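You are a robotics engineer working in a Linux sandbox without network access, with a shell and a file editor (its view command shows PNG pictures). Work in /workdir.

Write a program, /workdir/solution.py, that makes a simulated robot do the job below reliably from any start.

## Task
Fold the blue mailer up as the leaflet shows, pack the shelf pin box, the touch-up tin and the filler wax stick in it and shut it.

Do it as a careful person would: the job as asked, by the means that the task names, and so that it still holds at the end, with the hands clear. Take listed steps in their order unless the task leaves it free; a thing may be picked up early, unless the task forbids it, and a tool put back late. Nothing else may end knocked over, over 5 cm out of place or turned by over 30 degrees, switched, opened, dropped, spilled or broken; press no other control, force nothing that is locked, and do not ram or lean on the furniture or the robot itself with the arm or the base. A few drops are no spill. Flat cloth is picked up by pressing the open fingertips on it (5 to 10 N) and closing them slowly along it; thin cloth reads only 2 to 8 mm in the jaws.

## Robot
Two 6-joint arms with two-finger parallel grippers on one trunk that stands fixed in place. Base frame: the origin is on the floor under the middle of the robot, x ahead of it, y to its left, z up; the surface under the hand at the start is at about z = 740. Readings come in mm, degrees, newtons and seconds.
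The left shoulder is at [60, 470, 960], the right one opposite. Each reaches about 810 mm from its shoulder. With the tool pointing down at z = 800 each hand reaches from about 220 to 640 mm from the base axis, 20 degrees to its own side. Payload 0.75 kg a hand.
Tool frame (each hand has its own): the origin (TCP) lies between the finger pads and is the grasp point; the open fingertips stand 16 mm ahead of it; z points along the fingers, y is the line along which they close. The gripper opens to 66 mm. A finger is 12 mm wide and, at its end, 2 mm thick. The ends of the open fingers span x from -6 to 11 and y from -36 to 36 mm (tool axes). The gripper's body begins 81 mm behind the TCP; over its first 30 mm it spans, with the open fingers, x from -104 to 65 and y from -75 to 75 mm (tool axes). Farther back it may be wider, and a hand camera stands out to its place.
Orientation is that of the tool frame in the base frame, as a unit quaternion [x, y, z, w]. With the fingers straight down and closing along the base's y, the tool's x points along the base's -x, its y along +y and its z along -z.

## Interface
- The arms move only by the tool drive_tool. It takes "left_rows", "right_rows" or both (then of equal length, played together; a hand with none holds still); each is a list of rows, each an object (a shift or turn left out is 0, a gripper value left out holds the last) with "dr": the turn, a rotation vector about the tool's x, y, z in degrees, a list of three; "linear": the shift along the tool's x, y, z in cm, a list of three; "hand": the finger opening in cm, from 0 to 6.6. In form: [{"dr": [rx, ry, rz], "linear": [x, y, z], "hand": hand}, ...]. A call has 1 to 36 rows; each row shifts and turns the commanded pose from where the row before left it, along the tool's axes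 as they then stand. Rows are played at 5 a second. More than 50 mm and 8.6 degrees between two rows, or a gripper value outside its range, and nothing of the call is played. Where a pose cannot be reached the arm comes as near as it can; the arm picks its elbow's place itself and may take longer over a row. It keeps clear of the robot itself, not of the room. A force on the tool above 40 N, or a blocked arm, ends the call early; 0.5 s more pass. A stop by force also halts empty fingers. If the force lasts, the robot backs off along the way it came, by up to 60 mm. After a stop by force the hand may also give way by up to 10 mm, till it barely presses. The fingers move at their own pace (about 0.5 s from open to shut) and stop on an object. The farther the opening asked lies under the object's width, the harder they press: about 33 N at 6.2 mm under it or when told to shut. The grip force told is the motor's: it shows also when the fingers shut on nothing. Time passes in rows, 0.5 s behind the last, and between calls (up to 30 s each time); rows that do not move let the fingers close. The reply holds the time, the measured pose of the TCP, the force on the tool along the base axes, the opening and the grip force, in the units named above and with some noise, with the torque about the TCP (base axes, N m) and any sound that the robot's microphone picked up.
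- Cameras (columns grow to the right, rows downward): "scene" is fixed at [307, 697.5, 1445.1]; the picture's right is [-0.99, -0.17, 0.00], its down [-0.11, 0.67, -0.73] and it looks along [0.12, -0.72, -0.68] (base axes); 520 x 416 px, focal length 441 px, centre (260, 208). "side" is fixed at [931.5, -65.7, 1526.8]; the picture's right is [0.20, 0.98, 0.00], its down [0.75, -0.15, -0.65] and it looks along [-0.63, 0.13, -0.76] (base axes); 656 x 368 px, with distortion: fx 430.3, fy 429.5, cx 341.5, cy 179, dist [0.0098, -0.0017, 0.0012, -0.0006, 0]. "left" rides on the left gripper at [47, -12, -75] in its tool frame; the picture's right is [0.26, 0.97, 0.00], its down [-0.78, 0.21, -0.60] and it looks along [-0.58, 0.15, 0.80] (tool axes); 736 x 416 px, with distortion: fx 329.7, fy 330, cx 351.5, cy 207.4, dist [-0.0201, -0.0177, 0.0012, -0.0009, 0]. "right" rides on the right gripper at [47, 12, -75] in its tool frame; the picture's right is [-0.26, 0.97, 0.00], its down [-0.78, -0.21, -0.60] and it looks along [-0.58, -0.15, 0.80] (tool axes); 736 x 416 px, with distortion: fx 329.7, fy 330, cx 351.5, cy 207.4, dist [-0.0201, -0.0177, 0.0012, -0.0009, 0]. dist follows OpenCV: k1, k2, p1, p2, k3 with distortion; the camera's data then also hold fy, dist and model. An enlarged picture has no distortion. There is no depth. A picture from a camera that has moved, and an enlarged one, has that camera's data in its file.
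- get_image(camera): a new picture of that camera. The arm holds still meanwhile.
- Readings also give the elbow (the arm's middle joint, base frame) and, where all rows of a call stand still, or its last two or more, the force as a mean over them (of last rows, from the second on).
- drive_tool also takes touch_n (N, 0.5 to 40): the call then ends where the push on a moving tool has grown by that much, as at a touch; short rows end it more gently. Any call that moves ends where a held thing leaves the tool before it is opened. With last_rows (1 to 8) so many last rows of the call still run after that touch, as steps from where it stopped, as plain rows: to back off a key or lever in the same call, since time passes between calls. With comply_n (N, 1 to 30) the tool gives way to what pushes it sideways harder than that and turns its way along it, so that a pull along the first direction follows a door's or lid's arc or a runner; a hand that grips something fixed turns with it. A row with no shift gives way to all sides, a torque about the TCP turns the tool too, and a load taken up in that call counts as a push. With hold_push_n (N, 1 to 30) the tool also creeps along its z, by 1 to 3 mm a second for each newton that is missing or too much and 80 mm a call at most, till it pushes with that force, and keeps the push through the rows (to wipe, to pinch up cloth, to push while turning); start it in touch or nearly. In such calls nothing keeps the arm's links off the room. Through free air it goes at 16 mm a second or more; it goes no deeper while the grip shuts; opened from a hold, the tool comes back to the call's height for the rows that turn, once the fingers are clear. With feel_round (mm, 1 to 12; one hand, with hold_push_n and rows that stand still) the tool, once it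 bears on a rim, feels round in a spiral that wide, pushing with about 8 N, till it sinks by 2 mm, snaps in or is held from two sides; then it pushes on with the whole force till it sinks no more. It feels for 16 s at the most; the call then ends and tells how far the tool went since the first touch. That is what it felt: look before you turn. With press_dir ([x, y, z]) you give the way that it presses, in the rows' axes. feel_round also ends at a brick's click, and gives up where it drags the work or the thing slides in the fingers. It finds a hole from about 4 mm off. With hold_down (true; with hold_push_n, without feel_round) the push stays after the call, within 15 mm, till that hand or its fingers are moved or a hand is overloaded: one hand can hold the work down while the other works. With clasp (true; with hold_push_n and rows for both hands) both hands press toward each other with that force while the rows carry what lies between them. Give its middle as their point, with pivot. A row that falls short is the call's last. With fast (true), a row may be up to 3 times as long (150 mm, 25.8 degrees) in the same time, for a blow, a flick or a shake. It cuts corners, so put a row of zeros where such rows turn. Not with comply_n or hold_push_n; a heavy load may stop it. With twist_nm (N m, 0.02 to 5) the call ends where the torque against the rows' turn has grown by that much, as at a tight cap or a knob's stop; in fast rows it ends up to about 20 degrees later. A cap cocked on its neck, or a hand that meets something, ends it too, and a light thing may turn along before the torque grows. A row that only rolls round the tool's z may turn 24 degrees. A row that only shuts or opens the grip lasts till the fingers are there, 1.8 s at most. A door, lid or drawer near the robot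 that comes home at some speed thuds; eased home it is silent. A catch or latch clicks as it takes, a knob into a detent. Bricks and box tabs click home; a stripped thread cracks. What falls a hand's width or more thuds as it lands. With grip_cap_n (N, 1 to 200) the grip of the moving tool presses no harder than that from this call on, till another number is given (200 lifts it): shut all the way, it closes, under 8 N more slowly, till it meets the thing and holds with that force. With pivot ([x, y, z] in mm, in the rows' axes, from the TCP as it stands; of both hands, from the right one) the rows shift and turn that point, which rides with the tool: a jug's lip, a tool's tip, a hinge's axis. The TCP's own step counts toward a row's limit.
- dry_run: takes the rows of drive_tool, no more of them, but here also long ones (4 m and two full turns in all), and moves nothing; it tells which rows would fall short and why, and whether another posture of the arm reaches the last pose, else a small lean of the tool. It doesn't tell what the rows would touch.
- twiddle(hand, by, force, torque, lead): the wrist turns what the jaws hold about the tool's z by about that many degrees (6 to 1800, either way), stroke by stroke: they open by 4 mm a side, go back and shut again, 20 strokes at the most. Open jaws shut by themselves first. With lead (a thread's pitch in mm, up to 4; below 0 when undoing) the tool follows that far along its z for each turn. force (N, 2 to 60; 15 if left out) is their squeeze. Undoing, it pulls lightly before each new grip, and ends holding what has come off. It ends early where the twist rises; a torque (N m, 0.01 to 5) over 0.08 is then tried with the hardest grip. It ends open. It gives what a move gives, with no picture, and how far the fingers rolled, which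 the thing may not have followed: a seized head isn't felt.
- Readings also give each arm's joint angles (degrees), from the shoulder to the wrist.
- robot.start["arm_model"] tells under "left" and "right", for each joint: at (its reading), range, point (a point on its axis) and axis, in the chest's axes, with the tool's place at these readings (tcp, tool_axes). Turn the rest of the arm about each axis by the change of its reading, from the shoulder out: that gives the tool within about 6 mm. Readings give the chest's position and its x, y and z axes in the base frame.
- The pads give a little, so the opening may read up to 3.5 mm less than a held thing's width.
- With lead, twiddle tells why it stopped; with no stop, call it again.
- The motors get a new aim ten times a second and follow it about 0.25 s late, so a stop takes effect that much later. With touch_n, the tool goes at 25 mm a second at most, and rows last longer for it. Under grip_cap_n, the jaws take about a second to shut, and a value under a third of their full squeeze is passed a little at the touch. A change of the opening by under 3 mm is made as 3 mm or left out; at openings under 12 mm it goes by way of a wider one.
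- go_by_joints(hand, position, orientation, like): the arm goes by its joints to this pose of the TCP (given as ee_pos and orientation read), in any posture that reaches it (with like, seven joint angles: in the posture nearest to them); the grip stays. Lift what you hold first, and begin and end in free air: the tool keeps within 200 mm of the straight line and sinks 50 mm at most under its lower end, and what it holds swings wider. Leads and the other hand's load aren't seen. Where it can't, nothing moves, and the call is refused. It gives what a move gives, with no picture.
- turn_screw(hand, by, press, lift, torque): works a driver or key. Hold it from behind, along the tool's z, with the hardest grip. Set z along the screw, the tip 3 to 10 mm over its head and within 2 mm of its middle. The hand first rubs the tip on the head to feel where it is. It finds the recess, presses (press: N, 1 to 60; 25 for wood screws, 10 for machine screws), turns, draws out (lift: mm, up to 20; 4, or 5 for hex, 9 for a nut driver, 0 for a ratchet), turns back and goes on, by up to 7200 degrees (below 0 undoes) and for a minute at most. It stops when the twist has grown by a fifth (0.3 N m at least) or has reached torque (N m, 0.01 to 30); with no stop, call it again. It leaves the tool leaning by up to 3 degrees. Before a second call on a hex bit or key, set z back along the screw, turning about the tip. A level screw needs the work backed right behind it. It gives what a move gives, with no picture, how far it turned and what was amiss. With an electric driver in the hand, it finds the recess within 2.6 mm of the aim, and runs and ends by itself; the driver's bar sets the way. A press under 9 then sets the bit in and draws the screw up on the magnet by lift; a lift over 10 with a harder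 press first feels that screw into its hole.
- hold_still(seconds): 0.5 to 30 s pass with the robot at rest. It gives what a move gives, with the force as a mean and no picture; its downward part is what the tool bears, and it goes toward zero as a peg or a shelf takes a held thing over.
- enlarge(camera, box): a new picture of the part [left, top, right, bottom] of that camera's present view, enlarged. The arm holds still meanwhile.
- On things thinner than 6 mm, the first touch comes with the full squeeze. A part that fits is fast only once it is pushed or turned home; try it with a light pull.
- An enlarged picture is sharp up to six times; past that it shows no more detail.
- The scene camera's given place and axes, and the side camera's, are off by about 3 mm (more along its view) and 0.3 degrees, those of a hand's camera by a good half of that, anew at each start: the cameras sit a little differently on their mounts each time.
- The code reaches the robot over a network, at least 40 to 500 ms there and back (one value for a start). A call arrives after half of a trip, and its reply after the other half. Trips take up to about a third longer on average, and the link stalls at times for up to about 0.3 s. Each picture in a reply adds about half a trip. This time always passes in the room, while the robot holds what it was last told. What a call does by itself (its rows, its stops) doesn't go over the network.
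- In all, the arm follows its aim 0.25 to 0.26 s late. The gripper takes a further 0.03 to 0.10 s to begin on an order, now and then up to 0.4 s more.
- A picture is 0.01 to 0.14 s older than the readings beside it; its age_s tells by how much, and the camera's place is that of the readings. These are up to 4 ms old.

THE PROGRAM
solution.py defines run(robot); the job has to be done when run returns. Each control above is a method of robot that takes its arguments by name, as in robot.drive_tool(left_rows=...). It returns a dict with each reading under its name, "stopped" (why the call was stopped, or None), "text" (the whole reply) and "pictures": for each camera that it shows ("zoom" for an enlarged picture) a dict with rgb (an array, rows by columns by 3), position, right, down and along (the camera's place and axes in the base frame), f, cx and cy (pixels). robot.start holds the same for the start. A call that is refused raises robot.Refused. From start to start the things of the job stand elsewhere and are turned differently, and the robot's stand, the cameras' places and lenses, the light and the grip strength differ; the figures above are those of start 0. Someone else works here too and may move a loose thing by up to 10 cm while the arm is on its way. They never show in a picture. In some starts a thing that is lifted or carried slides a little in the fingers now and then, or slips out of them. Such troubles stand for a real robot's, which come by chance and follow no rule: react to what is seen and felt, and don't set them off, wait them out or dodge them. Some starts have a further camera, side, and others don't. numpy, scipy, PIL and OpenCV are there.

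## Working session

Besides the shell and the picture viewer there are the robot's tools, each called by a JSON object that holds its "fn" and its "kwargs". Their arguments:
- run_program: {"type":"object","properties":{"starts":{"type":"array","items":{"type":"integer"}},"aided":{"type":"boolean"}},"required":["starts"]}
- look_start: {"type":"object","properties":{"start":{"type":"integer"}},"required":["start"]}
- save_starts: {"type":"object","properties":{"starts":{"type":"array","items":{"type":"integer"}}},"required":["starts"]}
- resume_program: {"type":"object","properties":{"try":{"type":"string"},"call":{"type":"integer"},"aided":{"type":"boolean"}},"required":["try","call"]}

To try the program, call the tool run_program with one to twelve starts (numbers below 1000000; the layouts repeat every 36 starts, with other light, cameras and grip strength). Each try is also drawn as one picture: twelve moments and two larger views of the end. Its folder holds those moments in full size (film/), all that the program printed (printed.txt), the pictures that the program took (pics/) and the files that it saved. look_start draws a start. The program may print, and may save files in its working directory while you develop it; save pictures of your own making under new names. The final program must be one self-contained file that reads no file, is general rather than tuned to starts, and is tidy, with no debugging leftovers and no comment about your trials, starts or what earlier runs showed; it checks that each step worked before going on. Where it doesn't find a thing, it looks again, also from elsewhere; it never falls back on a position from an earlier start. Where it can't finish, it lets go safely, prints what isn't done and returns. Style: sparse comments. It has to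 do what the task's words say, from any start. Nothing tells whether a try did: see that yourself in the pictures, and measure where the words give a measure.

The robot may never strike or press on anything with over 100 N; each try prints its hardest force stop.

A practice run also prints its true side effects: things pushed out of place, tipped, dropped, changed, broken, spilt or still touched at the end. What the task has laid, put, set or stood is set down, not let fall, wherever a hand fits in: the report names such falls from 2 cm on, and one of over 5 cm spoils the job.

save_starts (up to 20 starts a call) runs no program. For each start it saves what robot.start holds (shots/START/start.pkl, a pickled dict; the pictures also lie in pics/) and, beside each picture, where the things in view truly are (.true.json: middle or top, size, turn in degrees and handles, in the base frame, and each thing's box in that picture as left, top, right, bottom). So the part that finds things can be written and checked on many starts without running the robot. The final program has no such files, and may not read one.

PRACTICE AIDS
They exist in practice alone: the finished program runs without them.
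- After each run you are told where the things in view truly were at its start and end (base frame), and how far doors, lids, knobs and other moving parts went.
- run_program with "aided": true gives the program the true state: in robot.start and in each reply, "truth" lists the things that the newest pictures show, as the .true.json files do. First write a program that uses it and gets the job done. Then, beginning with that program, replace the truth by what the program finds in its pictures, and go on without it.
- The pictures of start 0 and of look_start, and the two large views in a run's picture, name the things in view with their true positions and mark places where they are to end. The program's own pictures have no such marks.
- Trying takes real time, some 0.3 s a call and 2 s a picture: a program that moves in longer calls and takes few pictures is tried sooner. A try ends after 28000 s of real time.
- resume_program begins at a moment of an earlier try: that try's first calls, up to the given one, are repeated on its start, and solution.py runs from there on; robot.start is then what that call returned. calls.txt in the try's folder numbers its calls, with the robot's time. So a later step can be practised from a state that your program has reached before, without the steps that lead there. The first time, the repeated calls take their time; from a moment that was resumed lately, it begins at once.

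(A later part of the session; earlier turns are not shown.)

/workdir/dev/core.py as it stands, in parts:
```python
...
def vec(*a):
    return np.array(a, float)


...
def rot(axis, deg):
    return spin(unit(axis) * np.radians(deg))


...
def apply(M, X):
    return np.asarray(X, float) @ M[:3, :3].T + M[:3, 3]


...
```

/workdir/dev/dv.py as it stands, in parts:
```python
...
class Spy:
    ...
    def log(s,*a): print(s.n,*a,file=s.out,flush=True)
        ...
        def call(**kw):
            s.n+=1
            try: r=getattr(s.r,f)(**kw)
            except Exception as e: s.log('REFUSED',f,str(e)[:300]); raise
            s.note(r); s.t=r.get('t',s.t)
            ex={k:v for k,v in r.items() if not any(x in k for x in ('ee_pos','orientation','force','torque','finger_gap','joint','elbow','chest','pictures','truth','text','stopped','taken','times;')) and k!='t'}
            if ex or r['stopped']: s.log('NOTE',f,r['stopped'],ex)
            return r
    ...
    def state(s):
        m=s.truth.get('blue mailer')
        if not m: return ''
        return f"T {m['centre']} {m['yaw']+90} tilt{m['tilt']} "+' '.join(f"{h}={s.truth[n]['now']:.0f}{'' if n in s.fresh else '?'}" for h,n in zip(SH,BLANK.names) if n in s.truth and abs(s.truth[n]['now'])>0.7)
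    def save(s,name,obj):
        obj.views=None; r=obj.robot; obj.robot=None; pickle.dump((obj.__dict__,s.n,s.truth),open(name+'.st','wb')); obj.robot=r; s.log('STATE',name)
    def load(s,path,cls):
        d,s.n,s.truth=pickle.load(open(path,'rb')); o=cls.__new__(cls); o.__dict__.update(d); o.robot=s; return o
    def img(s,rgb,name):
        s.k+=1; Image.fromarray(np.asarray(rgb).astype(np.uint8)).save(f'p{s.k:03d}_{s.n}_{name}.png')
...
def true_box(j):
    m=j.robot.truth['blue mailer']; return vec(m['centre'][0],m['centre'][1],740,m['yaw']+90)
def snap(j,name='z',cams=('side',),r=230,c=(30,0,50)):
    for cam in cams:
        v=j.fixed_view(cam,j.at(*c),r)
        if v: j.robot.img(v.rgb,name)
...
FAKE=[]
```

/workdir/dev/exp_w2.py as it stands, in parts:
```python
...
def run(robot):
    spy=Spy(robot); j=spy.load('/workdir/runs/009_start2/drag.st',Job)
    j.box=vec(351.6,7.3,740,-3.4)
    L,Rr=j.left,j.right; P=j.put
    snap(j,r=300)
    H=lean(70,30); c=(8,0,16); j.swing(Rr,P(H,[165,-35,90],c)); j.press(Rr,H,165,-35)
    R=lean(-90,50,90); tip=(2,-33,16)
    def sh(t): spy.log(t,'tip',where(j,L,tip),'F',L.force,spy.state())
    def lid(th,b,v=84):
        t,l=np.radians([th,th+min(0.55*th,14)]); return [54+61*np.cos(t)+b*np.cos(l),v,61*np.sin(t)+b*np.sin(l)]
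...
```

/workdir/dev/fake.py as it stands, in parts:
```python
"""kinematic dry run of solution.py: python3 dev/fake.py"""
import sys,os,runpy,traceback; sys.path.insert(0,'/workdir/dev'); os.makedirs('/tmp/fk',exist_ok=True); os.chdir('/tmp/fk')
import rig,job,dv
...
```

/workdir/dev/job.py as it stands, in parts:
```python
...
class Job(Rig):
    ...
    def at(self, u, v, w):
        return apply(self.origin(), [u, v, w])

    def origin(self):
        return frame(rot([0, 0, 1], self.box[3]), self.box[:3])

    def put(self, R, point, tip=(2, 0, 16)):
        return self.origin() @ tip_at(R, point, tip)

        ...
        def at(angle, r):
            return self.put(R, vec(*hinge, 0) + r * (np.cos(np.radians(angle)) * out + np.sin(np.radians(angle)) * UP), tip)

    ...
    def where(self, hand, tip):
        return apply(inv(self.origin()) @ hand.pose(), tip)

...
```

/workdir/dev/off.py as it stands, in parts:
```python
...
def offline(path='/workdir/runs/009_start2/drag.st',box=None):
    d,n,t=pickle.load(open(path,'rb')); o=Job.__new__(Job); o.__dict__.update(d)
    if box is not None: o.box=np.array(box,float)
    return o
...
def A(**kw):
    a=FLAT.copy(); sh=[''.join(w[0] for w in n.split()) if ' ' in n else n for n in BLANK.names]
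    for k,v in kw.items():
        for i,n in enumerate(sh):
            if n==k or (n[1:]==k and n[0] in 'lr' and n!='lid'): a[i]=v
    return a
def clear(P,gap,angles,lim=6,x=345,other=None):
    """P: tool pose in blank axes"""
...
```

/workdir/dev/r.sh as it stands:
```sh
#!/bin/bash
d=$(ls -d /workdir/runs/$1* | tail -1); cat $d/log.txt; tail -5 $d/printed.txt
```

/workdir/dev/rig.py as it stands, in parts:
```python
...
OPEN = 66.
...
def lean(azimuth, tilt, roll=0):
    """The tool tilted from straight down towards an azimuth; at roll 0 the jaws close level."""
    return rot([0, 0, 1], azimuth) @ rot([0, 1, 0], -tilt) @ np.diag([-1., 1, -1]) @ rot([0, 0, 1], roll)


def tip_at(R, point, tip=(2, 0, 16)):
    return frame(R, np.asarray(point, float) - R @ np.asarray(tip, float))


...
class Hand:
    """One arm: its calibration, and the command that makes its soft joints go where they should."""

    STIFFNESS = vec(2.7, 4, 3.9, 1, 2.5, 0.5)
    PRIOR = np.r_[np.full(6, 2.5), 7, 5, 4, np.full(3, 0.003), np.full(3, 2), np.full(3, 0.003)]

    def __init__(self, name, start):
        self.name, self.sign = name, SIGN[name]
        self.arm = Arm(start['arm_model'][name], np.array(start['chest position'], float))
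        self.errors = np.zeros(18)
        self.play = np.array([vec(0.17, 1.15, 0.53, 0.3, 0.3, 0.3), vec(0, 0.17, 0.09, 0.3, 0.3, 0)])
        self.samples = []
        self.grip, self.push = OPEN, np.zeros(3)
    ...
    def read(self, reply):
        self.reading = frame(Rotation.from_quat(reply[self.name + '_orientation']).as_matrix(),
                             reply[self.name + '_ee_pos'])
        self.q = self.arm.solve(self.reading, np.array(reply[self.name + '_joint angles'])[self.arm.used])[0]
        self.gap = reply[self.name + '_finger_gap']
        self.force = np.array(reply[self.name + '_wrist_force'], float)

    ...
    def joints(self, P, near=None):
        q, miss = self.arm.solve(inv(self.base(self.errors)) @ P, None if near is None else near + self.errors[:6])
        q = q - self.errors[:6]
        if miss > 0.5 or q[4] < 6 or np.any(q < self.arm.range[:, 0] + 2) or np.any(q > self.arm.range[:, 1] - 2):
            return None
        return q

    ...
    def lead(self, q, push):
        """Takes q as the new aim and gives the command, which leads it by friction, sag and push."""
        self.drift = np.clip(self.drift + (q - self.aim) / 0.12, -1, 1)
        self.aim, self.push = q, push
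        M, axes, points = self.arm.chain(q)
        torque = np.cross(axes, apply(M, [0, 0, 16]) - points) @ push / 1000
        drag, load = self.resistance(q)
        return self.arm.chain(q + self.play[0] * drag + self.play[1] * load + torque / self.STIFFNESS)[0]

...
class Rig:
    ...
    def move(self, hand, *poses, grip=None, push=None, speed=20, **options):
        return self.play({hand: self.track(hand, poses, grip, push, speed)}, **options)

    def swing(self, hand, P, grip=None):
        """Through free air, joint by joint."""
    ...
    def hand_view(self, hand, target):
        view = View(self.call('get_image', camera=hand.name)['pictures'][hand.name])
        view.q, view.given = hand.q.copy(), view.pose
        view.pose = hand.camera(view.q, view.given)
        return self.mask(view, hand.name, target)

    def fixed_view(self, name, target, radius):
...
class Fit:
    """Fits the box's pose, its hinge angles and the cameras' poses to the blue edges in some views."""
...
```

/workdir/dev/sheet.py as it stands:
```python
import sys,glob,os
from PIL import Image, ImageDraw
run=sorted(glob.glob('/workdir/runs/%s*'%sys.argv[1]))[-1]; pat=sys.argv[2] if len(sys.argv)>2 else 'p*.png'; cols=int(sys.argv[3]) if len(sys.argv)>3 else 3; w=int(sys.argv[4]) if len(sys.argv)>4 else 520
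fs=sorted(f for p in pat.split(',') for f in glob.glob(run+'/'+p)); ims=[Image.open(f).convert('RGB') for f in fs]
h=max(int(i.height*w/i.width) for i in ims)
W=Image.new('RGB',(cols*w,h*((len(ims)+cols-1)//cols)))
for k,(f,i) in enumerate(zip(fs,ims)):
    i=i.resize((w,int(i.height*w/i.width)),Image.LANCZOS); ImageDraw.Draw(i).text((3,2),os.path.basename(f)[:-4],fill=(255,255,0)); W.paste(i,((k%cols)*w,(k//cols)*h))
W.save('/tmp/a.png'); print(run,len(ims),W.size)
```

```bash
cd /workdir; python3 - <<'E'
import re
s=open('dev/rig.py').read()
s=s.replace("torque = np.cross(axes, apply(M, [0, 0, 16]) - points) @ push / 1000","torque = np.cross(axes, apply(M, self.spot) - points) @ push / 1000")
s=s.replace("    PRIOR = np.r_[np.full(6, 2.5)","    spot = vec(0, 0, 16)\n    PRIOR = np.r_[np.full(6, 2.5)")
open('dev/rig.py','w').write(s)
E
cat > solution.py <<'E'
import sys; sys.path.insert(0,'/workdir/dev')
from dv import *
from job import *
def run(robot):
    spy=Spy(robot); j=spy.load('/workdir/runs/009_start2/drag.st',Job)
    j.box=vec(351.6,7.3,740,-3.4)
    L=j.left
    R=lambda phi: rot([0,1,0],phi)@lean(-90,20)
    s=np.sign(R(0)[0,1])
    tip=lambda g,k=1:(8,k*s*g/2,16)
    P=lambda phi,g,d,w=3:j.put(R(phi),[-54+d,3.5,w],tip(g))
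    def sh(t): spy.log(t,'in',where(j,L,tip(L.gap)),'out',where(j,L,tip(L.gap,-1)),'gap',L.gap,'F',L.force,spy.state())
    N=[0,0,-18]
    j.swing(L,P(-2.6,66,11,60),OPEN); j.move(L,P(-2.6,66,11,12),speed=15)
    j.move(L,P(-2.6,66,11),P(-2.6,66,11),push=[[0,0,0],N],speed=4); sh('down')
    j.move(L,*[P(-2.6,62.5,11)]*5,push=N,grip=40,grip_cap_n=12); sh('shut'); snap(j,r=200)
    g0=L.gap; L.spot=vec(*tip(60))
    d,r=11,51.3
    gap=lambda p:g0-(r+d)+d*np.cos(np.radians(p))+np.sqrt(r*r-(d*np.sin(np.radians(p)))**2)
    for phi in (5,15,30,42,52):
        j.move(L,P(phi,gap(phi),d),push=N,speed=10); sh(phi)
    snap(j,r=200)
    j.move(L,P(52,66,d),push=N,grip=OPEN); sh('open')
    j.move(L,P(52,66,d),P(52,66,d-8,12),P(20,66,-3,12),P(0,66,3,12),speed=10); sh('back'); snap(j,r=200)
    spy.save('one',j)
    d=3
    j.move(L,P(0,66,d),P(0,66,d),push=[[0,0,0],N],speed=4); sh('down')
    j.move(L,*[P(0,55,d)]*5,push=N,grip=0,grip_cap_n=10); sh('shut')
    for phi in (8,16,24,30):
        j.move(L,P(phi,L.gap,d),push=N,speed=10); sh(phi)
    snap(j,r=200)
E
python3 dev/fake.py
```

```text
FAIL Stuck('the left hand does not reach')
   solution.py 21 j.move(L,P(phi,gap(phi),d),push=N,speed=10); sh(phi)
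((array([ 44.7,  68. ,  47.3,  48.1,  92.7, -49.4]), np.float64(0.003271908959360876)), array([312. ,  11.1, 767.7]))
left [ 25. -11.  60.   9.  28. -58.] [ 61.  60. 110.  44.  82. -43.] step 3.6
```

```bash
cd /workdir; sed -i 's/lean(-90,20)/lean(-90,27)/; s/3.5,w\]/2.5,w]/' solution.py; python3 dev/fake.py
```

```text
left [ 25. -11.  59.  10.  21. -68.] [ 59.  64. 110.  55.  86. -49.] step 4.3
```

{"fn": "resume_program", "kwargs": {"try": "009_start2", "call": 59, "aided": true}}

```text
start 2: the program ran to its end; ended at 191 s after 21 calls; force stops 0; side effects: sp box is still touched; sp box front is still touched; picture: runs/022_start2/film.png
truly, at the start (base frame, mm): blue mailer middle [355.0, 51.0, 741.0], turned -98.0 degrees; shelf pin box middle [428.0, 408.0, 749.0], turned -58.0 degrees; blue mailer inside top [359.0, 51.0, 743.0], turned -98.0 degrees; touch-up tin middle [602.0, 251.0, 749.0], turned -122.0 degrees; filler wax stick middle [445.0, -258.0, 748.0], turned -22.0 degrees; blue mailer right outer wall middle [338.0, -71.0, 741.0], turned to -0.0 degrees (shut 90.0, open 0.0); blue mailer right wall top middle [333.0, -105.0, 741.0], turned to 0.0 degrees (shut 90.0, open 0.0); blue mailer right back ear middle [421.0, -73.0, 741.0], turned to 0.0 degrees (shut 90.0, open 0.0); blue mailer right front ear middle [257.0, -50.0, 741.0], turned to -0.0 degrees (shut 90.0, open 0.0); blue mailer right inner wall middle [328.0, -138.0, 741.0], turned to 0.0 degrees (shut 90.0, open 0.0); blue mailer left inner wall middle [381.0, 241.0, 741.0], turned to 0.0 degrees (shut 90.0, open 0.0); blue mailer back wall middle [439.0, 40.0, 741.0], turned to -0.0 degrees (shut 90.0, open 0.0); blue mailer left wall top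 middle [376.0, 208.0, 741.0], turned to 0.0 degrees (shut 90.0, open 0.0); blue mailer front wall middle [271.0, 63.0, 741.0], turned to 0.0 degrees (shut 90.0, open 0.0); blue mailer right lid wing middle [506.0, -75.0, 741.0], turned to 0.0 degrees (shut 90.0, open 0.0); blue mailer left outer wall middle [372.0, 174.0, 741.0], turned to -0.0 degrees (shut 90.0, open 0.0)
truly, at the end (base frame, mm): blue mailer middle [350.0, 6.0, 741.0], turned -93.0 degrees; shelf pin box middle [428.0, 408.0, 749.0], turned -58.0 degrees; blue mailer inside top [354.0, 6.0, 743.0], turned -93.0 degrees; touch-up tin middle [602.0, 251.0, 749.0], turned -122.0 degrees; filler wax stick middle [445.0, -258.0, 748.0], turned -22.0 degrees; blue mailer front wall middle [275.0, 9.0, 763.0], turned to 45.2 degrees (shut 90.0, open 0.0); blue mailer left front ear middle [281.0, 123.0, 762.0], turned to -0.0 degrees (shut 90.0, open 0.0); blue mailer right front ear middle [270.0, -104.0, 762.0], turned to 0.0 degrees (shut 90.0, open 0.0); blue mailer left outer wall middle [356.0, 130.0, 742.0], turned to 0.2 degrees (shut 90.0, open 0.0); blue mailer right outer wall middle [344.0, -118.0, 742.0], turned to 0.5 degrees (shut 90.0, open 0.0); blue mailer back wall middle [435.0, 2.0, 742.0], turned to -0.0 degrees (shut 90.0, open 0.0); blue mailer left wall top middle [358.0, 163.0, 742.0], turned to 0.0 degrees (shut 90.0, open 0.0); blue mailer right wall top middle [342.0, -152.0, 742.0], turned to 0.6 degrees (shut 90.0, open 0.0); blue mailer left back ear middle [439.0, 115.0, 742.0], turned to 0.0 degrees (shut 90.0, open 0.0); blue mailer right back ear middle [428.0, -112.0, 742.0], turned to 0.8 degrees (shut 90.0, open 0.0); blue mailer left inner wall middle [359.0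, 197.0, 742.0], turned to -0.1 degrees (shut 90.0, open 0.0)
truly, parts that move: blue mailer right outer wall turns from 90 (shut) to 0 (open) degrees: -0 at the start, -0 to 0.6 on the way, 0.5 at the end; blue mailer right wall top turns from 90 (shut) to 0 (open) degrees: 0 at the start, 0 to 0.6 on the way, 0.6 at the end; blue mailer right back ear turns from 90 (shut) to 0 (open) degrees: 0 at the start, 0 to 0.8 on the way, 0.8 at the end; blue mailer right front ear turns from 90 (shut) to 0 (open) degrees: -0 at the start, -0 to -0 on the way, 0 at the end; blue mailer right inner wall turns from 90 (shut) to 0 (open) degrees: 0 at the start, 0 to 0 on the way, 0 at the end; blue mailer left inner wall turns from 90 (shut) to 0 (open) degrees: 0 at the start, -0.1 to 0 on the way, -0.1 at the end; blue mailer back wall turns from 90 (shut) to 0 (open) degrees: -0 at the start, -0 to -0 on the way, -0 at the end; blue mailer left wall top turns from 90 (shut) to 0 (open) degrees: 0 at the start, 0 to 0 on the way, 0 at the end
```

```bash
cd /workdir; dev/r.sh 022; python3 dev/sheet.py 022 'p*.png' 4 400
```

```text
62 down in [-44.7   4.3   1.4] out [-110.6    4.6   -1.4] gap 66.0 F [ 2.5  3.8 27.6] T [351.0, 5.0, 742.0] -3.0 tilt0 
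63 shut in [-49.1   4.3   0.9] out [-108.     4.8   -1.6] gap 59.0 F [-5.7  5.  20.5] T [348.0, 5.0, 741.0] -4.0 tilt0 
65 5 in [-49.1   4.3   1.1] out [-106.9    4.6    6.9] gap 58.1 F [-8.4  7.6 22.1] T [348.0, 5.0, 741.0] -4.0 tilt0 front=9
66 15 in [-49.1   4.1   1.3] out [-104.2    4.3   16.4] gap 57.2 F [-7.3  7.6 20.9] T [348.0, 5.0, 741.0] -4.0 tilt0 front=20
67 30 in [-51.2   3.8   2.1] out [-97.3   3.9  29.2] gap 53.5 F [-8.   6.9 21.3] T [348.0, 5.0, 741.0] -4.0 tilt0 front=36
68 42 in [-55.1   4.2   2.4] out [-85.3   4.2  29.7] gap 40.7 F [-8.5  2.4 18.1] T [348.0, 5.0, 742.0] -4.0 tilt0 front=14
69 52 in [-54.8   4.2   1.8] out [-79.5   4.   33.7] gap 40.3 F [-8.5  4.4 18.8] T [348.0, 5.0, 742.0] -4.0 tilt0 front=14
71 open in [-51.3   2.9   1.8] out [-90.2   2.8  52.5] gap 63.8 F [ 5.  -7.2 12.1] T [351.0, 3.0, 742.0] -4.0 tilt0 front=14
72 back in [-51.5   3.    9.7] out [-117.5    3.2   10. ] gap 66.0 F [ 4.9 -6.5 -5.4] T [351.0, 5.0, 742.0] -3.0 tilt0 front=14 rbe=1
73 STATE one
74 down in [-51.4   3.9   0.9] out [-117.4    4.5    0.6] gap 66.0 F [ 3.2 -1.8 20.8] T [351.0, 5.0, 742.0] -3.0 tilt0 front=14 rbe=1
75 shut in [-52.3   4.2   1. ] out [-112.4    5.1    1.1] gap 60.1 F [-4.5  2.8 17. ] T [350.0, 6.0, 742.0] -3.0 tilt0 front=15 rbe=1
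76 8 in [-52.6   4.2   1.1] out [-111.2    4.9    9.3] gap 59.2 F [-2.9  4.2 19.5] T [350.0, 6.0, 741.0] -3.0 tilt0 front=23 rbe=1
77 16 in [-53.7   4.5   1.4] out [-109.1    4.9   17.2] gap 57.6 F [-5.5  6.9 20.4] T [350.0, 6.0, 741.0] -3.0 tilt0 front=31 rbe=1
78 24 in [-54.5   4.6   1.7] out [-106.     5.1   24.8] gap 56.5 F [-5.7  6.1 19.8] T [350.0, 6.0, 741.0] -3.0 tilt0 front=40 rbe=1
79 30 in [-54.5   4.8   1.8] out [-103.2    5.3   29.6] gap 56.1 F [-6.9  6.  21.6] T [350.0, 6.0, 741.0] -3.0 tilt0 front=45 rbe=1
/workdir/runs/022_start2 4 (1600, 227)
```

```bash
cd /workdir
cat > solution.py <<'E'
import sys; sys.path.insert(0,'/workdir/dev')
from dv import *
from job import *
def run(robot):
    spy=Spy(robot); j=spy.load('/workdir/runs/009_start2/drag.st',Job)
    j.box=vec(351.6,7.3,740,-3.4)
    L=j.left
    R=lambda phi: rot([0,1,0],phi)@lean(-90,27)
    s=np.sign(R(0)[0,1])
    tip=lambda g,k=1:(8,k*s*g/2,16)
    P=lambda phi,g,d,w=3:j.put(R(phi),[-54+d,2.5,w],tip(g))
    def sh(t): spy.log(t,'in',where(j,L,tip(L.gap)),'out',where(j,L,tip(L.gap,-1)),'gap',L.gap,'F',L.force,spy.state())
    N=vec(0,0,-16); Z=0*N
    j.swing(L,P(-2.6,66,12,60),OPEN); j.move(L,P(-2.6,66,12,12),speed=15)
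    j.move(L,P(-2.6,66,12),P(-2.6,66,12),push=[Z,N],speed=4); sh('down')
    L.spot=vec(*tip(60))
    j.move(L,*[P(-2.6,61,11)]*3,P(10,60,10),P(30,58,9),P(48,55,8),push=N,grip=40,grip_cap_n=12,speed=21); sh('up')
    j.move(L,P(48,66,8),P(48,66,0,12),P(20,66,-3,12),P(0,66,4,12),push=[N,Z,Z,Z],grip=OPEN,speed=15); sh('back'); snap(j,r=200)
    spy.save('one',j)
    L.spot=vec(0,0,16)
    j.move(L,P(0,66,7),P(0,66,7),push=[Z,N],speed=4); sh('down'); L.spot=vec(*tip(50))
    j.move(L,*[P(0,56,6)]*3,P(20,54,5),P(46,50,4),push=N,grip=36,grip_cap_n=12,speed=21); sh('up')
    j.move(L,P(46,58,4),P(46,66,0,12),P(20,66,-1,12),P(0,66,6,12),push=[N,Z,Z,Z],grip=[58,66,66,66],speed=15); sh('back'); snap(j,r=200)
    spy.save('two',j)
    L.spot=vec(0,0,16)
    j.move(L,P(0,66,6),P(0,66,6),push=[Z,N],speed=4); sh('down'); L.spot=vec(*tip(20))
    for g,phi in ((45,0),(35,5),(20,10),(8,15),(3,30)):
        j.move(L,P(phi,g,4),push=N,grip=[g],speed=5,grip_cap_n=20); sh(g)
    j.move(L,P(15,20,5),P(0,30,8,10),P(0,30,15,80),push=[N,Z,Z],grip=[20,30,30],speed=12); sh('off'); snap(j,r=200)
    spy.save('front',j)
E
python3 dev/fake.py
```

```text
left [ 25. -11.  66.  10.  21. -68.] [ 59.  58. 110.  54.  80. -49.] step 8.3
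```

{"fn": "resume_program", "kwargs": {"try": "009_start2", "call": 59, "aided": true}}

```text
start 2: the program ran to its end; ended at 194 s after 18 calls; force stops 0; side effects: none; picture: runs/023_start2/film.png
truly, at the start (base frame, mm): blue mailer middle [355.0, 51.0, 741.0], turned -98.0 degrees; shelf pin box middle [428.0, 408.0, 749.0], turned -58.0 degrees; blue mailer inside top [359.0, 51.0, 743.0], turned -98.0 degrees; touch-up tin middle [602.0, 251.0, 749.0], turned -122.0 degrees; filler wax stick middle [445.0, -258.0, 748.0], turned -22.0 degrees; blue mailer right outer wall middle [338.0, -71.0, 741.0], turned to -0.0 degrees (shut 90.0, open 0.0); blue mailer right wall top middle [333.0, -105.0, 741.0], turned to 0.0 degrees (shut 90.0, open 0.0); blue mailer right back ear middle [421.0, -73.0, 741.0], turned to 0.0 degrees (shut 90.0, open 0.0); blue mailer right front ear middle [257.0, -50.0, 741.0], turned to -0.0 degrees (shut 90.0, open 0.0); blue mailer right inner wall middle [328.0, -138.0, 741.0], turned to 0.0 degrees (shut 90.0, open 0.0); blue mailer left inner wall middle [381.0, 241.0, 741.0], turned to 0.0 degrees (shut 90.0, open 0.0); blue mailer back wall middle [439.0, 40.0, 741.0], turned to -0.0 degrees (shut 90.0, open 0.0); blue mailer left wall top middle [376.0, 208.0, 741.0], turned to 0.0 degrees (shut 90.0, open 0.0); blue mailer front wall middle [271.0, 63.0, 741.0], turned to 0.0 degrees (shut 90.0, open 0.0); blue mailer right lid wing middle [506.0, -75.0, 741.0], turned to 0.0 degrees (shut 90.0, open 0.0); blue mailer left outer wall middle [372.0, 174.0, 741.0], turned to -0.0 degrees (shut 90.0, open 0.0)
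truly, at the end (base frame, mm): blue mailer middle [342.0, 5.0, 742.0], turned -94.0 degrees; shelf pin box middle [428.0, 408.0, 749.0], turned -58.0 degrees; blue mailer inside top [346.0, 5.0, 743.0], turned -94.0 degrees; touch-up tin middle [602.0, 251.0, 749.0], turned -122.0 degrees; filler wax stick middle [445.0, -258.0, 748.0], turned -22.0 degrees; blue mailer front wall middle [258.0, 11.0, 742.0], turned to 1.5 degrees (shut 90.0, open 0.0); blue mailer left front ear middle [267.0, 125.0, 742.0], turned to 0.0 degrees (shut 90.0, open 0.0); blue mailer right front ear middle [250.0, -102.0, 742.0], turned to 0.6 degrees (shut 90.0, open 0.0); blue mailer back wall middle [426.0, -1.0, 742.0], turned to 0.0 degrees (shut 90.0, open 0.0); blue mailer left outer wall middle [351.0, 129.0, 742.0], turned to 0.2 degrees (shut 90.0, open 0.0); blue mailer right outer wall middle [332.0, -119.0, 742.0], turned to 0.2 degrees (shut 90.0, open 0.0); blue mailer left wall top middle [354.0, 162.0, 742.0], turned to -0.0 degrees (shut 90.0, open 0.0); blue mailer right wall top middle [330.0, -152.0, 742.0], turned to 0.5 degrees (shut 90.0, open 0.0); blue mailer left back ear middle [433.0, 112.0, 742.0], turned to 0.0 degrees (shut 90.0, open 0.0); blue mailer right back ear middle [416.0, -115.0, 742.0], turned to 0.6 degrees (shut 90.0, open 0.0); blue mailer left inner wall middle [356.0, 196.0, 742.0], turned to 0.0 degrees (shut 90.0, open 0.0)
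truly, parts that move: blue mailer right outer wall turns from 90 (shut) to 0 (open) degrees: -0 at the start, -0 to 0.6 on the way, 0.2 at the end; blue mailer right wall top turns from 90 (shut) to 0 (open) degrees: 0 at the start, 0 to 0.5 on the way, 0.5 at the end; blue mailer right back ear turns from 90 (shut) to 0 (open) degrees: 0 at the start, 0 to 0.6 on the way, 0.6 at the end; blue mailer right front ear turns from 90 (shut) to 0 (open) degrees: -0 at the start, -0 to 0.6 on the way, 0.6 at the end; blue mailer right inner wall turns from 90 (shut) to 0 (open) degrees: 0 at the start, 0 to 0 on the way, 0 at the end; blue mailer left inner wall turns from 90 (shut) to 0 (open) degrees: 0 at the start, 0 to 0 on the way, 0 at the end; blue mailer back wall turns from 90 (shut) to 0 (open) degrees: -0 at the start, -0 to -0 on the way, 0 at the end; blue mailer left wall top turns from 90 (shut) to 0 (open) degrees: 0 at the start, 0 to 0 on the way, -0 at the end
```

```bash
cd /workdir; ls runs | tail -2; dev/r.sh 023; python3 dev/sheet.py 023 'p*.png' 3 500
```

```text
022_start2
023_start2
62 down in [-44.    3.9   1.1] out [-109.9    4.2   -1.6] gap 66.0 F [-0.9  4.1 20.8] T [351.0, 5.0, 742.0] -3.0 tilt0 
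63 up in [-49.8   7.3   1.6] out [-76.2   6.9  30.5] gap 39.2 F [-4.3  2.5 14.1] T [346.0, 7.0, 741.0] -4.0 tilt0 front=2
64 back in [-50.9   2.7  10.7] out [-116.9    2.7   10.8] gap 66.0 F [ 3.9 -7.4 -4.4] T [341.0, 5.0, 742.0] -4.0 tilt0 front=2
65 STATE one
66 down in [-47.9   3.3   1. ] out [-113.9    3.7    0.8] gap 66.0 F [-3.7  3.1 21.6] T [341.0, 5.0, 741.0] -4.0 tilt0 
67 up in [-52.2   6.6   1.7] out [-78.3   6.3  28.2] gap 37.2 F [-2.4  2.8 14.7] T [337.0, 7.0, 741.0] -4.0 tilt0 front=2
68 back in [-49.3   2.5  10.4] out [-115.3    2.3   10.5] gap 66.0 F [ 4.5 -7.  -5.4] T [335.0, 5.0, 742.0] -4.0 tilt0 front=2
69 STATE two
70 down in [-50.    3.9   1.1] out [-116.     3.9    1. ] gap 66.0 F [ 2.6 -2.9 19. ] T [335.0, 5.0, 742.0] -4.0 tilt0 
71 45 in [-56.8   3.8   1.1] out [-102.6    4.1    1.4] gap 45.8 F [-7.   6.9 20.6] T [335.0, 5.0, 742.0] -4.0 tilt0 
72 35 in [-56.5   3.5   1.1] out [-90.8   4.    4.4] gap 34.5 F [-7.   7.5 21. ] T [335.0, 5.0, 741.0] -4.0 tilt0 front=1
73 20 in [-57.4   3.6   1.1] out [-76.5   3.8   4.6] gap 19.4 F [-8.4  6.2 18.7] T [334.0, 5.0, 741.0] -4.0 tilt0 front=1
74 8 in [-58.2   4.    1.4] out [-64.4   4.    3.2] gap 6.4 F [-8.5  7.7 19.4] T [334.0, 5.0, 741.0] -4.0 tilt0 front=1
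75 3 in [-57.1   3.7   1.8] out [-64.6   3.7   6.3] gap 8.8 F [-10.6   8.9  24.3] T [334.0, 5.0, 741.0] -4.0 tilt0 front=1
76 off in [-39.7   2.6  78.5] out [-69.8   2.6  78.5] gap 30.1 F [-2.   1.4 -3.8] T [342.0, 5.0, 742.0] -4.0 tilt0 front=2
77 STATE front
/workdir/runs/023_start2 3 (1500, 284)
```

```bash
cd /workdir; cat >> dev/dv.py <<'E'
def true_angles(j):
    return np.array([j.robot.truth[n]['now'] if n in j.robot.truth else 0. for n in BLANK.names])
def dump(j,views,name):
    s=j.robot; s.k+=1
    pickle.dump(dict(box=j.box,angles=j.angles,truth=dict(s.truth),fresh=set(s.fresh),views=[dict(name=v.name,pose=v.pose,f=v.f,centre=v.centre,dist=v.dist,rgb=v.rgb.astype(np.uint8),hidden=v.hidden) for v in views]),open(f'v{s.k:03d}_{name}.pkl','wb'))
    for v in views: s.img(v.rgb,name+'_'+v.name)
def tlook(j,name='l',hands=(),r=200):
    """look with the truth as the first guess"""
    if FAKE: return
    target=j.at(20,0,40)
    views=[j.hand_view(h,target) for h in hands]+[v for v in (j.fixed_view(n,target,r) for n in j.fixed) if v]
    j.box=true_box(j)+[0.8,2.3,0,0]; j.angles=true_angles(j)
    fit=Fit(views,j.box,j.angles,2,np.full(17,1.),(0.2,0.0002),(4,3,2,2)); j.box=fit.pose; dump(j,views,name)
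    j.robot.log('LOOK',name,j.box,round(fit.share,2),j.robot.state())
E
cat > solution.py <<'E'
import sys; sys.path.insert(0,'/workdir/dev')
from dv import *
from job import *
def run(robot):
    spy=Spy(robot); j=spy.load('/workdir/runs/009_start2/drag.st',Job)
    j.box=vec(351.6,7.3,740,-3.4)
    L=j.left
    R=lambda phi: rot([0,1,0],phi)@lean(-90,27)
    s=np.sign(R(0)[0,1])
    tip=lambda g,k=1:(8,k*s*g/2,16)
    P=lambda phi,g,d,w=3:j.put(R(phi),[-54+d,2.5,w],tip(g))
    def sh(t): spy.log(t,'in',where(j,L,tip(L.gap)),'out',where(j,L,tip(L.gap,-1)),'gap',L.gap,'F',L.force,spy.state())
    N=vec(0,0,-16); Z=0*N
    j.swing(L,P(-2.6,66,12,60),OPEN); j.move(L,P(-2.6,66,12,12),speed=15)
    j.move(L,P(-2.6,66,12),P(-2.6,66,12),push=[Z,N],speed=4); sh('down')
    j.move(L,*[P(-2.6,61,12)]*5,push=N,grip=40,grip_cap_n=12); sh('shut')
    L.spot=vec(*tip(60)); g=L.gap
    j.move(L,P(45,g-4,10),push=N,speed=21); sh('up')
    j.move(L,P(45,g-4,10),P(45,g-4,8,9),push=Z,speed=6)
    j.move(L,P(45,66,5,12),P(20,66,-1,12),P(0,66,4,12),grip=OPEN,speed=15); sh('back'); tlook(j,'one',[L])
    spy.save('one',j)
    L.spot=vec(0,0,16)
    j.move(L,P(0,66,7),P(0,66,7),push=[Z,N],speed=4); sh('down'); L.spot=vec(*tip(50))
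    j.move(L,*[P(0,58,7)]*5,push=N,grip=36,grip_cap_n=12); sh('shut'); g=L.gap
    j.move(L,P(46,g-4,6),push=N,speed=21); sh('up')
    j.move(L,P(46,g-4,6),P(46,g-4,6,9),push=Z,speed=6)
    j.move(L,P(46,66,5,12),P(20,66,0,12),P(0,66,6,12),grip=OPEN,speed=15); sh('back'); tlook(j,'two',[L])
    spy.save('two',j)
    L.spot=vec(0,0,16)
    j.move(L,P(0,66,6),P(0,66,6),push=[Z,N],speed=4); sh('down'); L.spot=vec(*tip(20))
    for g,phi in ((45,0),(35,5),(20,10),(8,15),(3,30)):
        j.move(L,P(phi,g,4),push=N,grip=[g],speed=5,grip_cap_n=20); sh(g)
    j.move(L,P(15,20,5),P(0,30,8,10),P(0,30,15,80),push=[Z,Z,Z],grip=[20,30,30],speed=12); sh('off'); tlook(j,'front',[L])
    spy.save('front',j)
E
python3 dev/fake.py
```

```text
left [ 25. -11.  66.  10.  21. -69.] [ 59.  59. 110.  53.  79. -49.] step 8.5
```

{"fn": "resume_program", "kwargs": {"try": "009_start2", "call": 59, "aided": true}}

```text
start 2: the program crashed; ended at 180 s after 14 calls; force stops 0; side effects: none; picture: runs/024_start2/film.png
truly, at the start (base frame, mm): blue mailer middle [355.0, 51.0, 741.0], turned -98.0 degrees; shelf pin box middle [428.0, 408.0, 749.0], turned -58.0 degrees; blue mailer inside top [359.0, 51.0, 743.0], turned -98.0 degrees; touch-up tin middle [602.0, 251.0, 749.0], turned -122.0 degrees; filler wax stick middle [445.0, -258.0, 748.0], turned -22.0 degrees; blue mailer right outer wall middle [338.0, -71.0, 741.0], turned to -0.0 degrees (shut 90.0, open 0.0); blue mailer right wall top middle [333.0, -105.0, 741.0], turned to 0.0 degrees (shut 90.0, open 0.0); blue mailer right back ear middle [421.0, -73.0, 741.0], turned to 0.0 degrees (shut 90.0, open 0.0); blue mailer right front ear middle [257.0, -50.0, 741.0], turned to -0.0 degrees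 (shut 90.0, open 0.0); blue mailer right inner wall middle [328.0, -138.0, 741.0], turned to 0.0 degrees (shut 90.0, open 0.0); blue mailer left inner wall middle [381.0, 241.0, 741.0], turned to 0.0 degrees (shut 90.0, open 0.0); blue mailer back wall middle [439.0, 40.0, 741.0], turned to -0.0 degrees (shut 90.0, open 0.0); blue mailer left wall top middle [376.0, 208.0, 741.0], turned to 0.0 degrees (shut 90.0, open 0.0); blue mailer front wall middle [271.0, 63.0, 741.0], turned to 0.0 degrees (shut 90.0, open 0.0); blue mailer right lid wing middle [506.0, -75.0, 741.0], turned to 0.0 degrees (shut 90.0, open 0.0); blue mailer left outer wall middle [372.0, 174.0, 741.0], turned to -0.0 degrees (shut 90.0, open 0.0)
truly, at the end (base frame, mm): blue mailer middle [348.0, 4.0, 743.0], turned -94.0 degrees; shelf pin box middle [428.0, 408.0, 749.0], turned -58.0 degrees; blue mailer inside top [352.0, 3.0, 744.0], turned -94.0 degrees; touch-up tin middle [602.0, 251.0, 749.0], turned -122.0 degrees; filler wax stick middle [445.0, -258.0, 748.0], turned -22.0 degrees; blue mailer front wall middle [281.0, 8.0, 772.0], turned to 63.6 degrees (shut 90.0, open 0.0); blue mailer left front ear middle [289.0, 121.0, 771.0], turned to -0.0 degrees (shut 90.0, open 0.0); blue mailer right front ear middle [274.0, -106.0, 771.0], turned to -0.0 degrees (shut 90.0, open 0.0); blue mailer left outer wall middle [355.0, 128.0, 743.0], turned to 0.2 degrees (shut 90.0, open 0.0); blue mailer right outer wall middle [340.0, -120.0, 743.0], turned to 0.2 degrees (shut 90.0, open 0.0); blue mailer back wall middle [432.0, -2.0, 742.0], turned to 1.4 degrees (shut 90.0, open 0.0); blue mailer left wall top middle [357.0, 161.0, 743.0], turned to -0.2 degrees (shut 90.0, open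 0.0); blue mailer right wall top middle [338.0, -154.0, 743.0], turned to 0.2 degrees (shut 90.0, open 0.0); blue mailer left back ear middle [438.0, 112.0, 742.0], turned to 0.0 degrees (shut 90.0, open 0.0); blue mailer right back ear middle [424.0, -115.0, 742.0], turned to 0.8 degrees (shut 90.0, open 0.0); blue mailer left inner wall middle [360.0, 195.0, 743.0], turned to -0.2 degrees (shut 90.0, open 0.0)
truly, parts that move: blue mailer right outer wall turns from 90 (shut) to 0 (open) degrees: -0 at the start, -0 to 0.4 on the way, 0.2 at the end; blue mailer right wall top turns from 90 (shut) to 0 (open) degrees: 0 at the start, 0 to 0.2 on the way, 0.2 at the end; blue mailer right back ear turns from 90 (shut) to 0 (open) degrees: 0 at the start, 0 to 0.8 on the way, 0.8 at the end; blue mailer right front ear turns from 90 (shut) to 0 (open) degrees: -0 at the start, -0 to -0 on the way, -0 at the end; blue mailer right inner wall turns from 90 (shut) to 0 (open) degrees: 0 at the start, 0 to 0 on the way, 0 at the end; blue mailer left inner wall turns from 90 (shut) to 0 (open) degrees: 0 at the start, -0.2 to 0 on the way, -0.2 at the end; blue mailer back wall turns from 90 (shut) to 0 (open) degrees: -0 at the start, -0.1 to 1.4 on the way, 1.4 at the end; blue mailer left wall top turns from 90 (shut) to 0 (open) degrees: 0 at the start, -0.2 to 0 on the way, -0.2 at the end
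Traceback (most recent call last):
  File "solution.py", line 26, in run
    j.move(L,P(46,g-4,6),P(46,g-4,6,9),push=Z,speed=6)
    ~~~~~~^^^^^^^^^^^^^^^^^^^^^^^^^^^^^^^^^^^^^^^^^^^^
  File "/workdir/dev/rig.py", line 179, in move
    return self.play({hand: self.track(hand, poses, grip, push, speed)}, **options)
           ~~~~~~~~~^^^^^^^^^^^^^^^^^^^^^^^^^^^^^^^^^^^^^^^^^^^^^^^^^^^^^^^^^^^^^^^
  File "/workdir/dev/rig.py", line 159, in play
    raise Stuck(reply['stopped'])
rig.Stuck: stopped in row 4 (left hand): the held thing left the tool; the commanded pose is now the measured one
```

```bash
cd /workdir; dev/r.sh 024; python3 dev/sheet.py 024 'p*.png' 3 450
```

```text
62 down in [-43.7   4.    1.1] out [-109.6    4.1   -1.6] gap 66.0 F [ 1.   1.6 20.3] T [351.0, 5.0, 742.0] -3.0 tilt0 
63 shut in [-47.    3.4   0.8] out [-106.3    4.2   -1.6] gap 59.4 F [-5.1  6.7 22.9] T [349.0, 5.0, 741.0] -4.0 tilt0 
64 up in [-48.6   5.1   1.7] out [-79.3   4.8  32.3] gap 43.3 F [-4.2  2.8 15. ] T [347.0, 5.0, 741.0] -4.0 tilt0 front=14
66 back in [-50.6   2.5   9.8] out [-116.4    2.5   10.1] gap 65.8 F [ 4.7 -6.2 -4.2] T [344.0, 5.0, 742.0] -3.0 tilt0 front=14 rbe=1
69 LOOK one [345.2   7.4 740.   -3.2] 0.93 T [344.0, 5.0, 742.0] -3.0 tilt0 front=14 rbe=1
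69 STATE one
70 down in [-47.5   3.8   0.9] out [-113.3    4.9    0.2] gap 65.8 F [ 4.  -3.3 20.4] T [344.0, 5.0, 742.0] -3.0 tilt0 front=14 rbe=1
71 shut in [-48.    4.1   0.9] out [-111.8    5.5    0.7] gap 63.8 F [-7.2  6.7 19.4] T [344.0, 5.0, 741.0] -3.0 tilt0 front=15 rbe=1
72 up in [-52.7   4.8   2.4] out [-91.6   5.1  42.2] gap 55.7 F [-8.2  7.4 19.6] T [344.0, 5.0, 741.0] -3.0 tilt0 front=63 rbe=1
73 NOTE drive_tool stopped in row 4 (left hand): the held thing left the tool; the commanded pose is now the measured one {}
    return self.play({hand: self.track(hand, poses, grip, push, speed)}, **options)
           ~~~~~~~~~^^^^^^^^^^^^^^^^^^^^^^^^^^^^^^^^^^^^^^^^^^^^^^^^^^^^^^^^^^^^^^^
  File "/workdir/dev/rig.py", line 159, in play
    raise Stuck(reply['stopped'])
rig.Stuck: stopped in row 4 (left hand): the held thing left the tool; the commanded pose is now the measured one
/workdir/runs/024_start2 3 (1350, 360)
```

View /tmp/a.png

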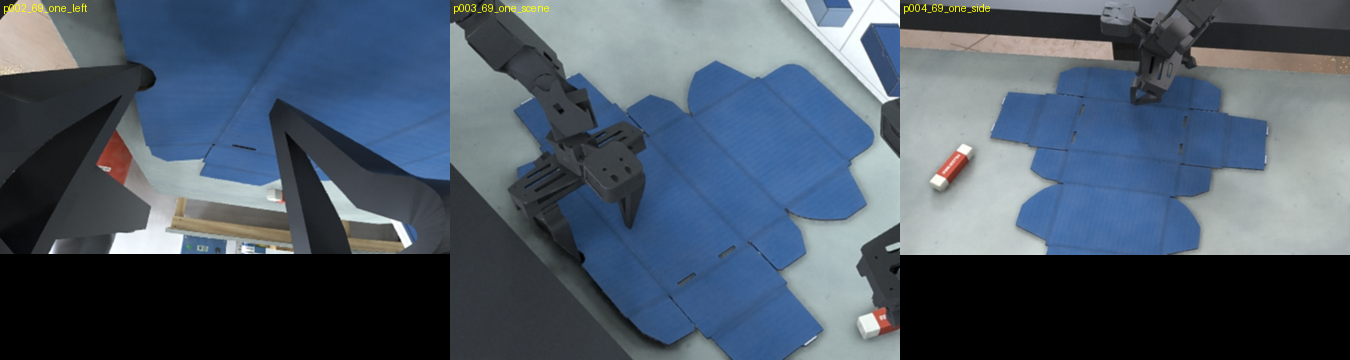

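```bash
cd /workdir; cat > /tmp/t.py <<'E'
import sys; sys.path.insert(0,'/workdir/dev')
from off import *
j=offline(box=vec(355,-5,740,0)); L,Rr=j.left,j.right
Hp=tip_at(lean(180,0),[-15,-10,3]); print('holder',Rr.joints(j.origin()@Hp))
def K(th,r=60.8,out=0):
    t=np.radians(th); return vec(54+r*np.cos(t)+out*np.sin(t),0,1.5+r*np.sin(t)-out*np.cos(t))
for az,tilt in ((-112,72),(-105,78)):
  print(az,tilt)
  for th,lam,psi,out in ((58,0,105,12),(70,0,105,5),(90,-35,85,5),(105,-70,62,5),(120,-100,45,5)):
    R=lean(az,tilt,psi-180); P=tip_at(R,K(th,48,out)+[0,76,0],(2,33,16)); q=L.joints(j.origin()@P)
    far=apply(P,(2,-33,16)); d=far-K(th); a=np.radians(th+lam)
    print(th,lam,psi,None if q is None else q.round(),'far b,h,v',vec(d[0]*np.cos(a)+d[2]*np.sin(a),-d[0]*np.sin(a)+d[2]*np.cos(a),far[1]),'|',clear(P,66,A(front=94,back=th,lid=lam,lw=20),8,other=(Hp,66)))
E
python3 /tmp/t.py
```

```text
holder [  57.9   49.4   70.7    2.6   58.6 -121.2]
-112 72
58 0 105 [ 25.  56.  77.  80.  76. -55.] far b,h,v [26.3 39.8 64.1] | f+/back 5; f+/left back ear 5; f-/left wing 2; rail/left wing 2
70 0 105 [ 26.  53.  82.  81.  75. -57.] far b,h,v [36.2 37.6 64.1] | f+/back -1; f+/left back ear -0; f-/left wing -7; rail/left wing 7
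90 -35 85 [ 27.  52.  83.  81.  74. -37.] far b,h,v [42.3 26.3 55. ] | f+/back -2; f+/left back ear -1; f-/lid 3; f-/left wing -7; rail/left wing 3; cam/left wing 6
105 -70 62 [ 27.  52.  82.  82.  74. -14.] far b,h,v [50.1 19.1 47.7] | f+/back -1; f+/lid 4; f+/left back ear -2; f+/left wing 5; f-/lid 1; f-/tuck 8; f-/left wing -3; rail/left wing 1; cam/left wing 5
120 -100 45 [27. 53. 83. 82. 73.  1.] far b,h,v [57.9 17.  45.1] | f+/back 0; f+/lid 1; f+/left back ear 1; f+/left wing 1; f-/lid 3; f-/left wing 1; rail/left wing 3
-105 78
58 0 105 [ 25.  55.  84.  91.  75. -63.] far b,h,v [29.5 37.9 67.6] | f+/back 4; f+/left back ear 4; f-/left wing -2
70 0 105 [ 25.  52.  88.  92.  74. -64.] far b,h,v [39.  35.1 67.6] | f+/back -1; f+/left back ear -2; f-/left wing -10
90 -35 85 [ 26.  51.  90.  92.  74. -44.] far b,h,v [46.2 23.8 61.3] | f+/back -3; f+/left back ear -5; f-/lid 6; f-/left wing -10
105 -70 62 [ 26.  52.  89.  93.  74. -22.] far b,h,v [55.  17.6 56.3] | f+/back -3; f+/lid 4; f+/left back ear -7; f+/left wing 6; f-/lid 2; f-/left wing -8
120 -100 45 [27. 53. 90. 93. 74. -6.] far b,h,v [62.8 16.6 54.5] | f+/back -1; f+/lid 2; f+/left back ear -3; f+/left wing 2; f-/lid 3; f-/left wing -3; rail/table 4; rail/left inner 6; block/table -3
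```

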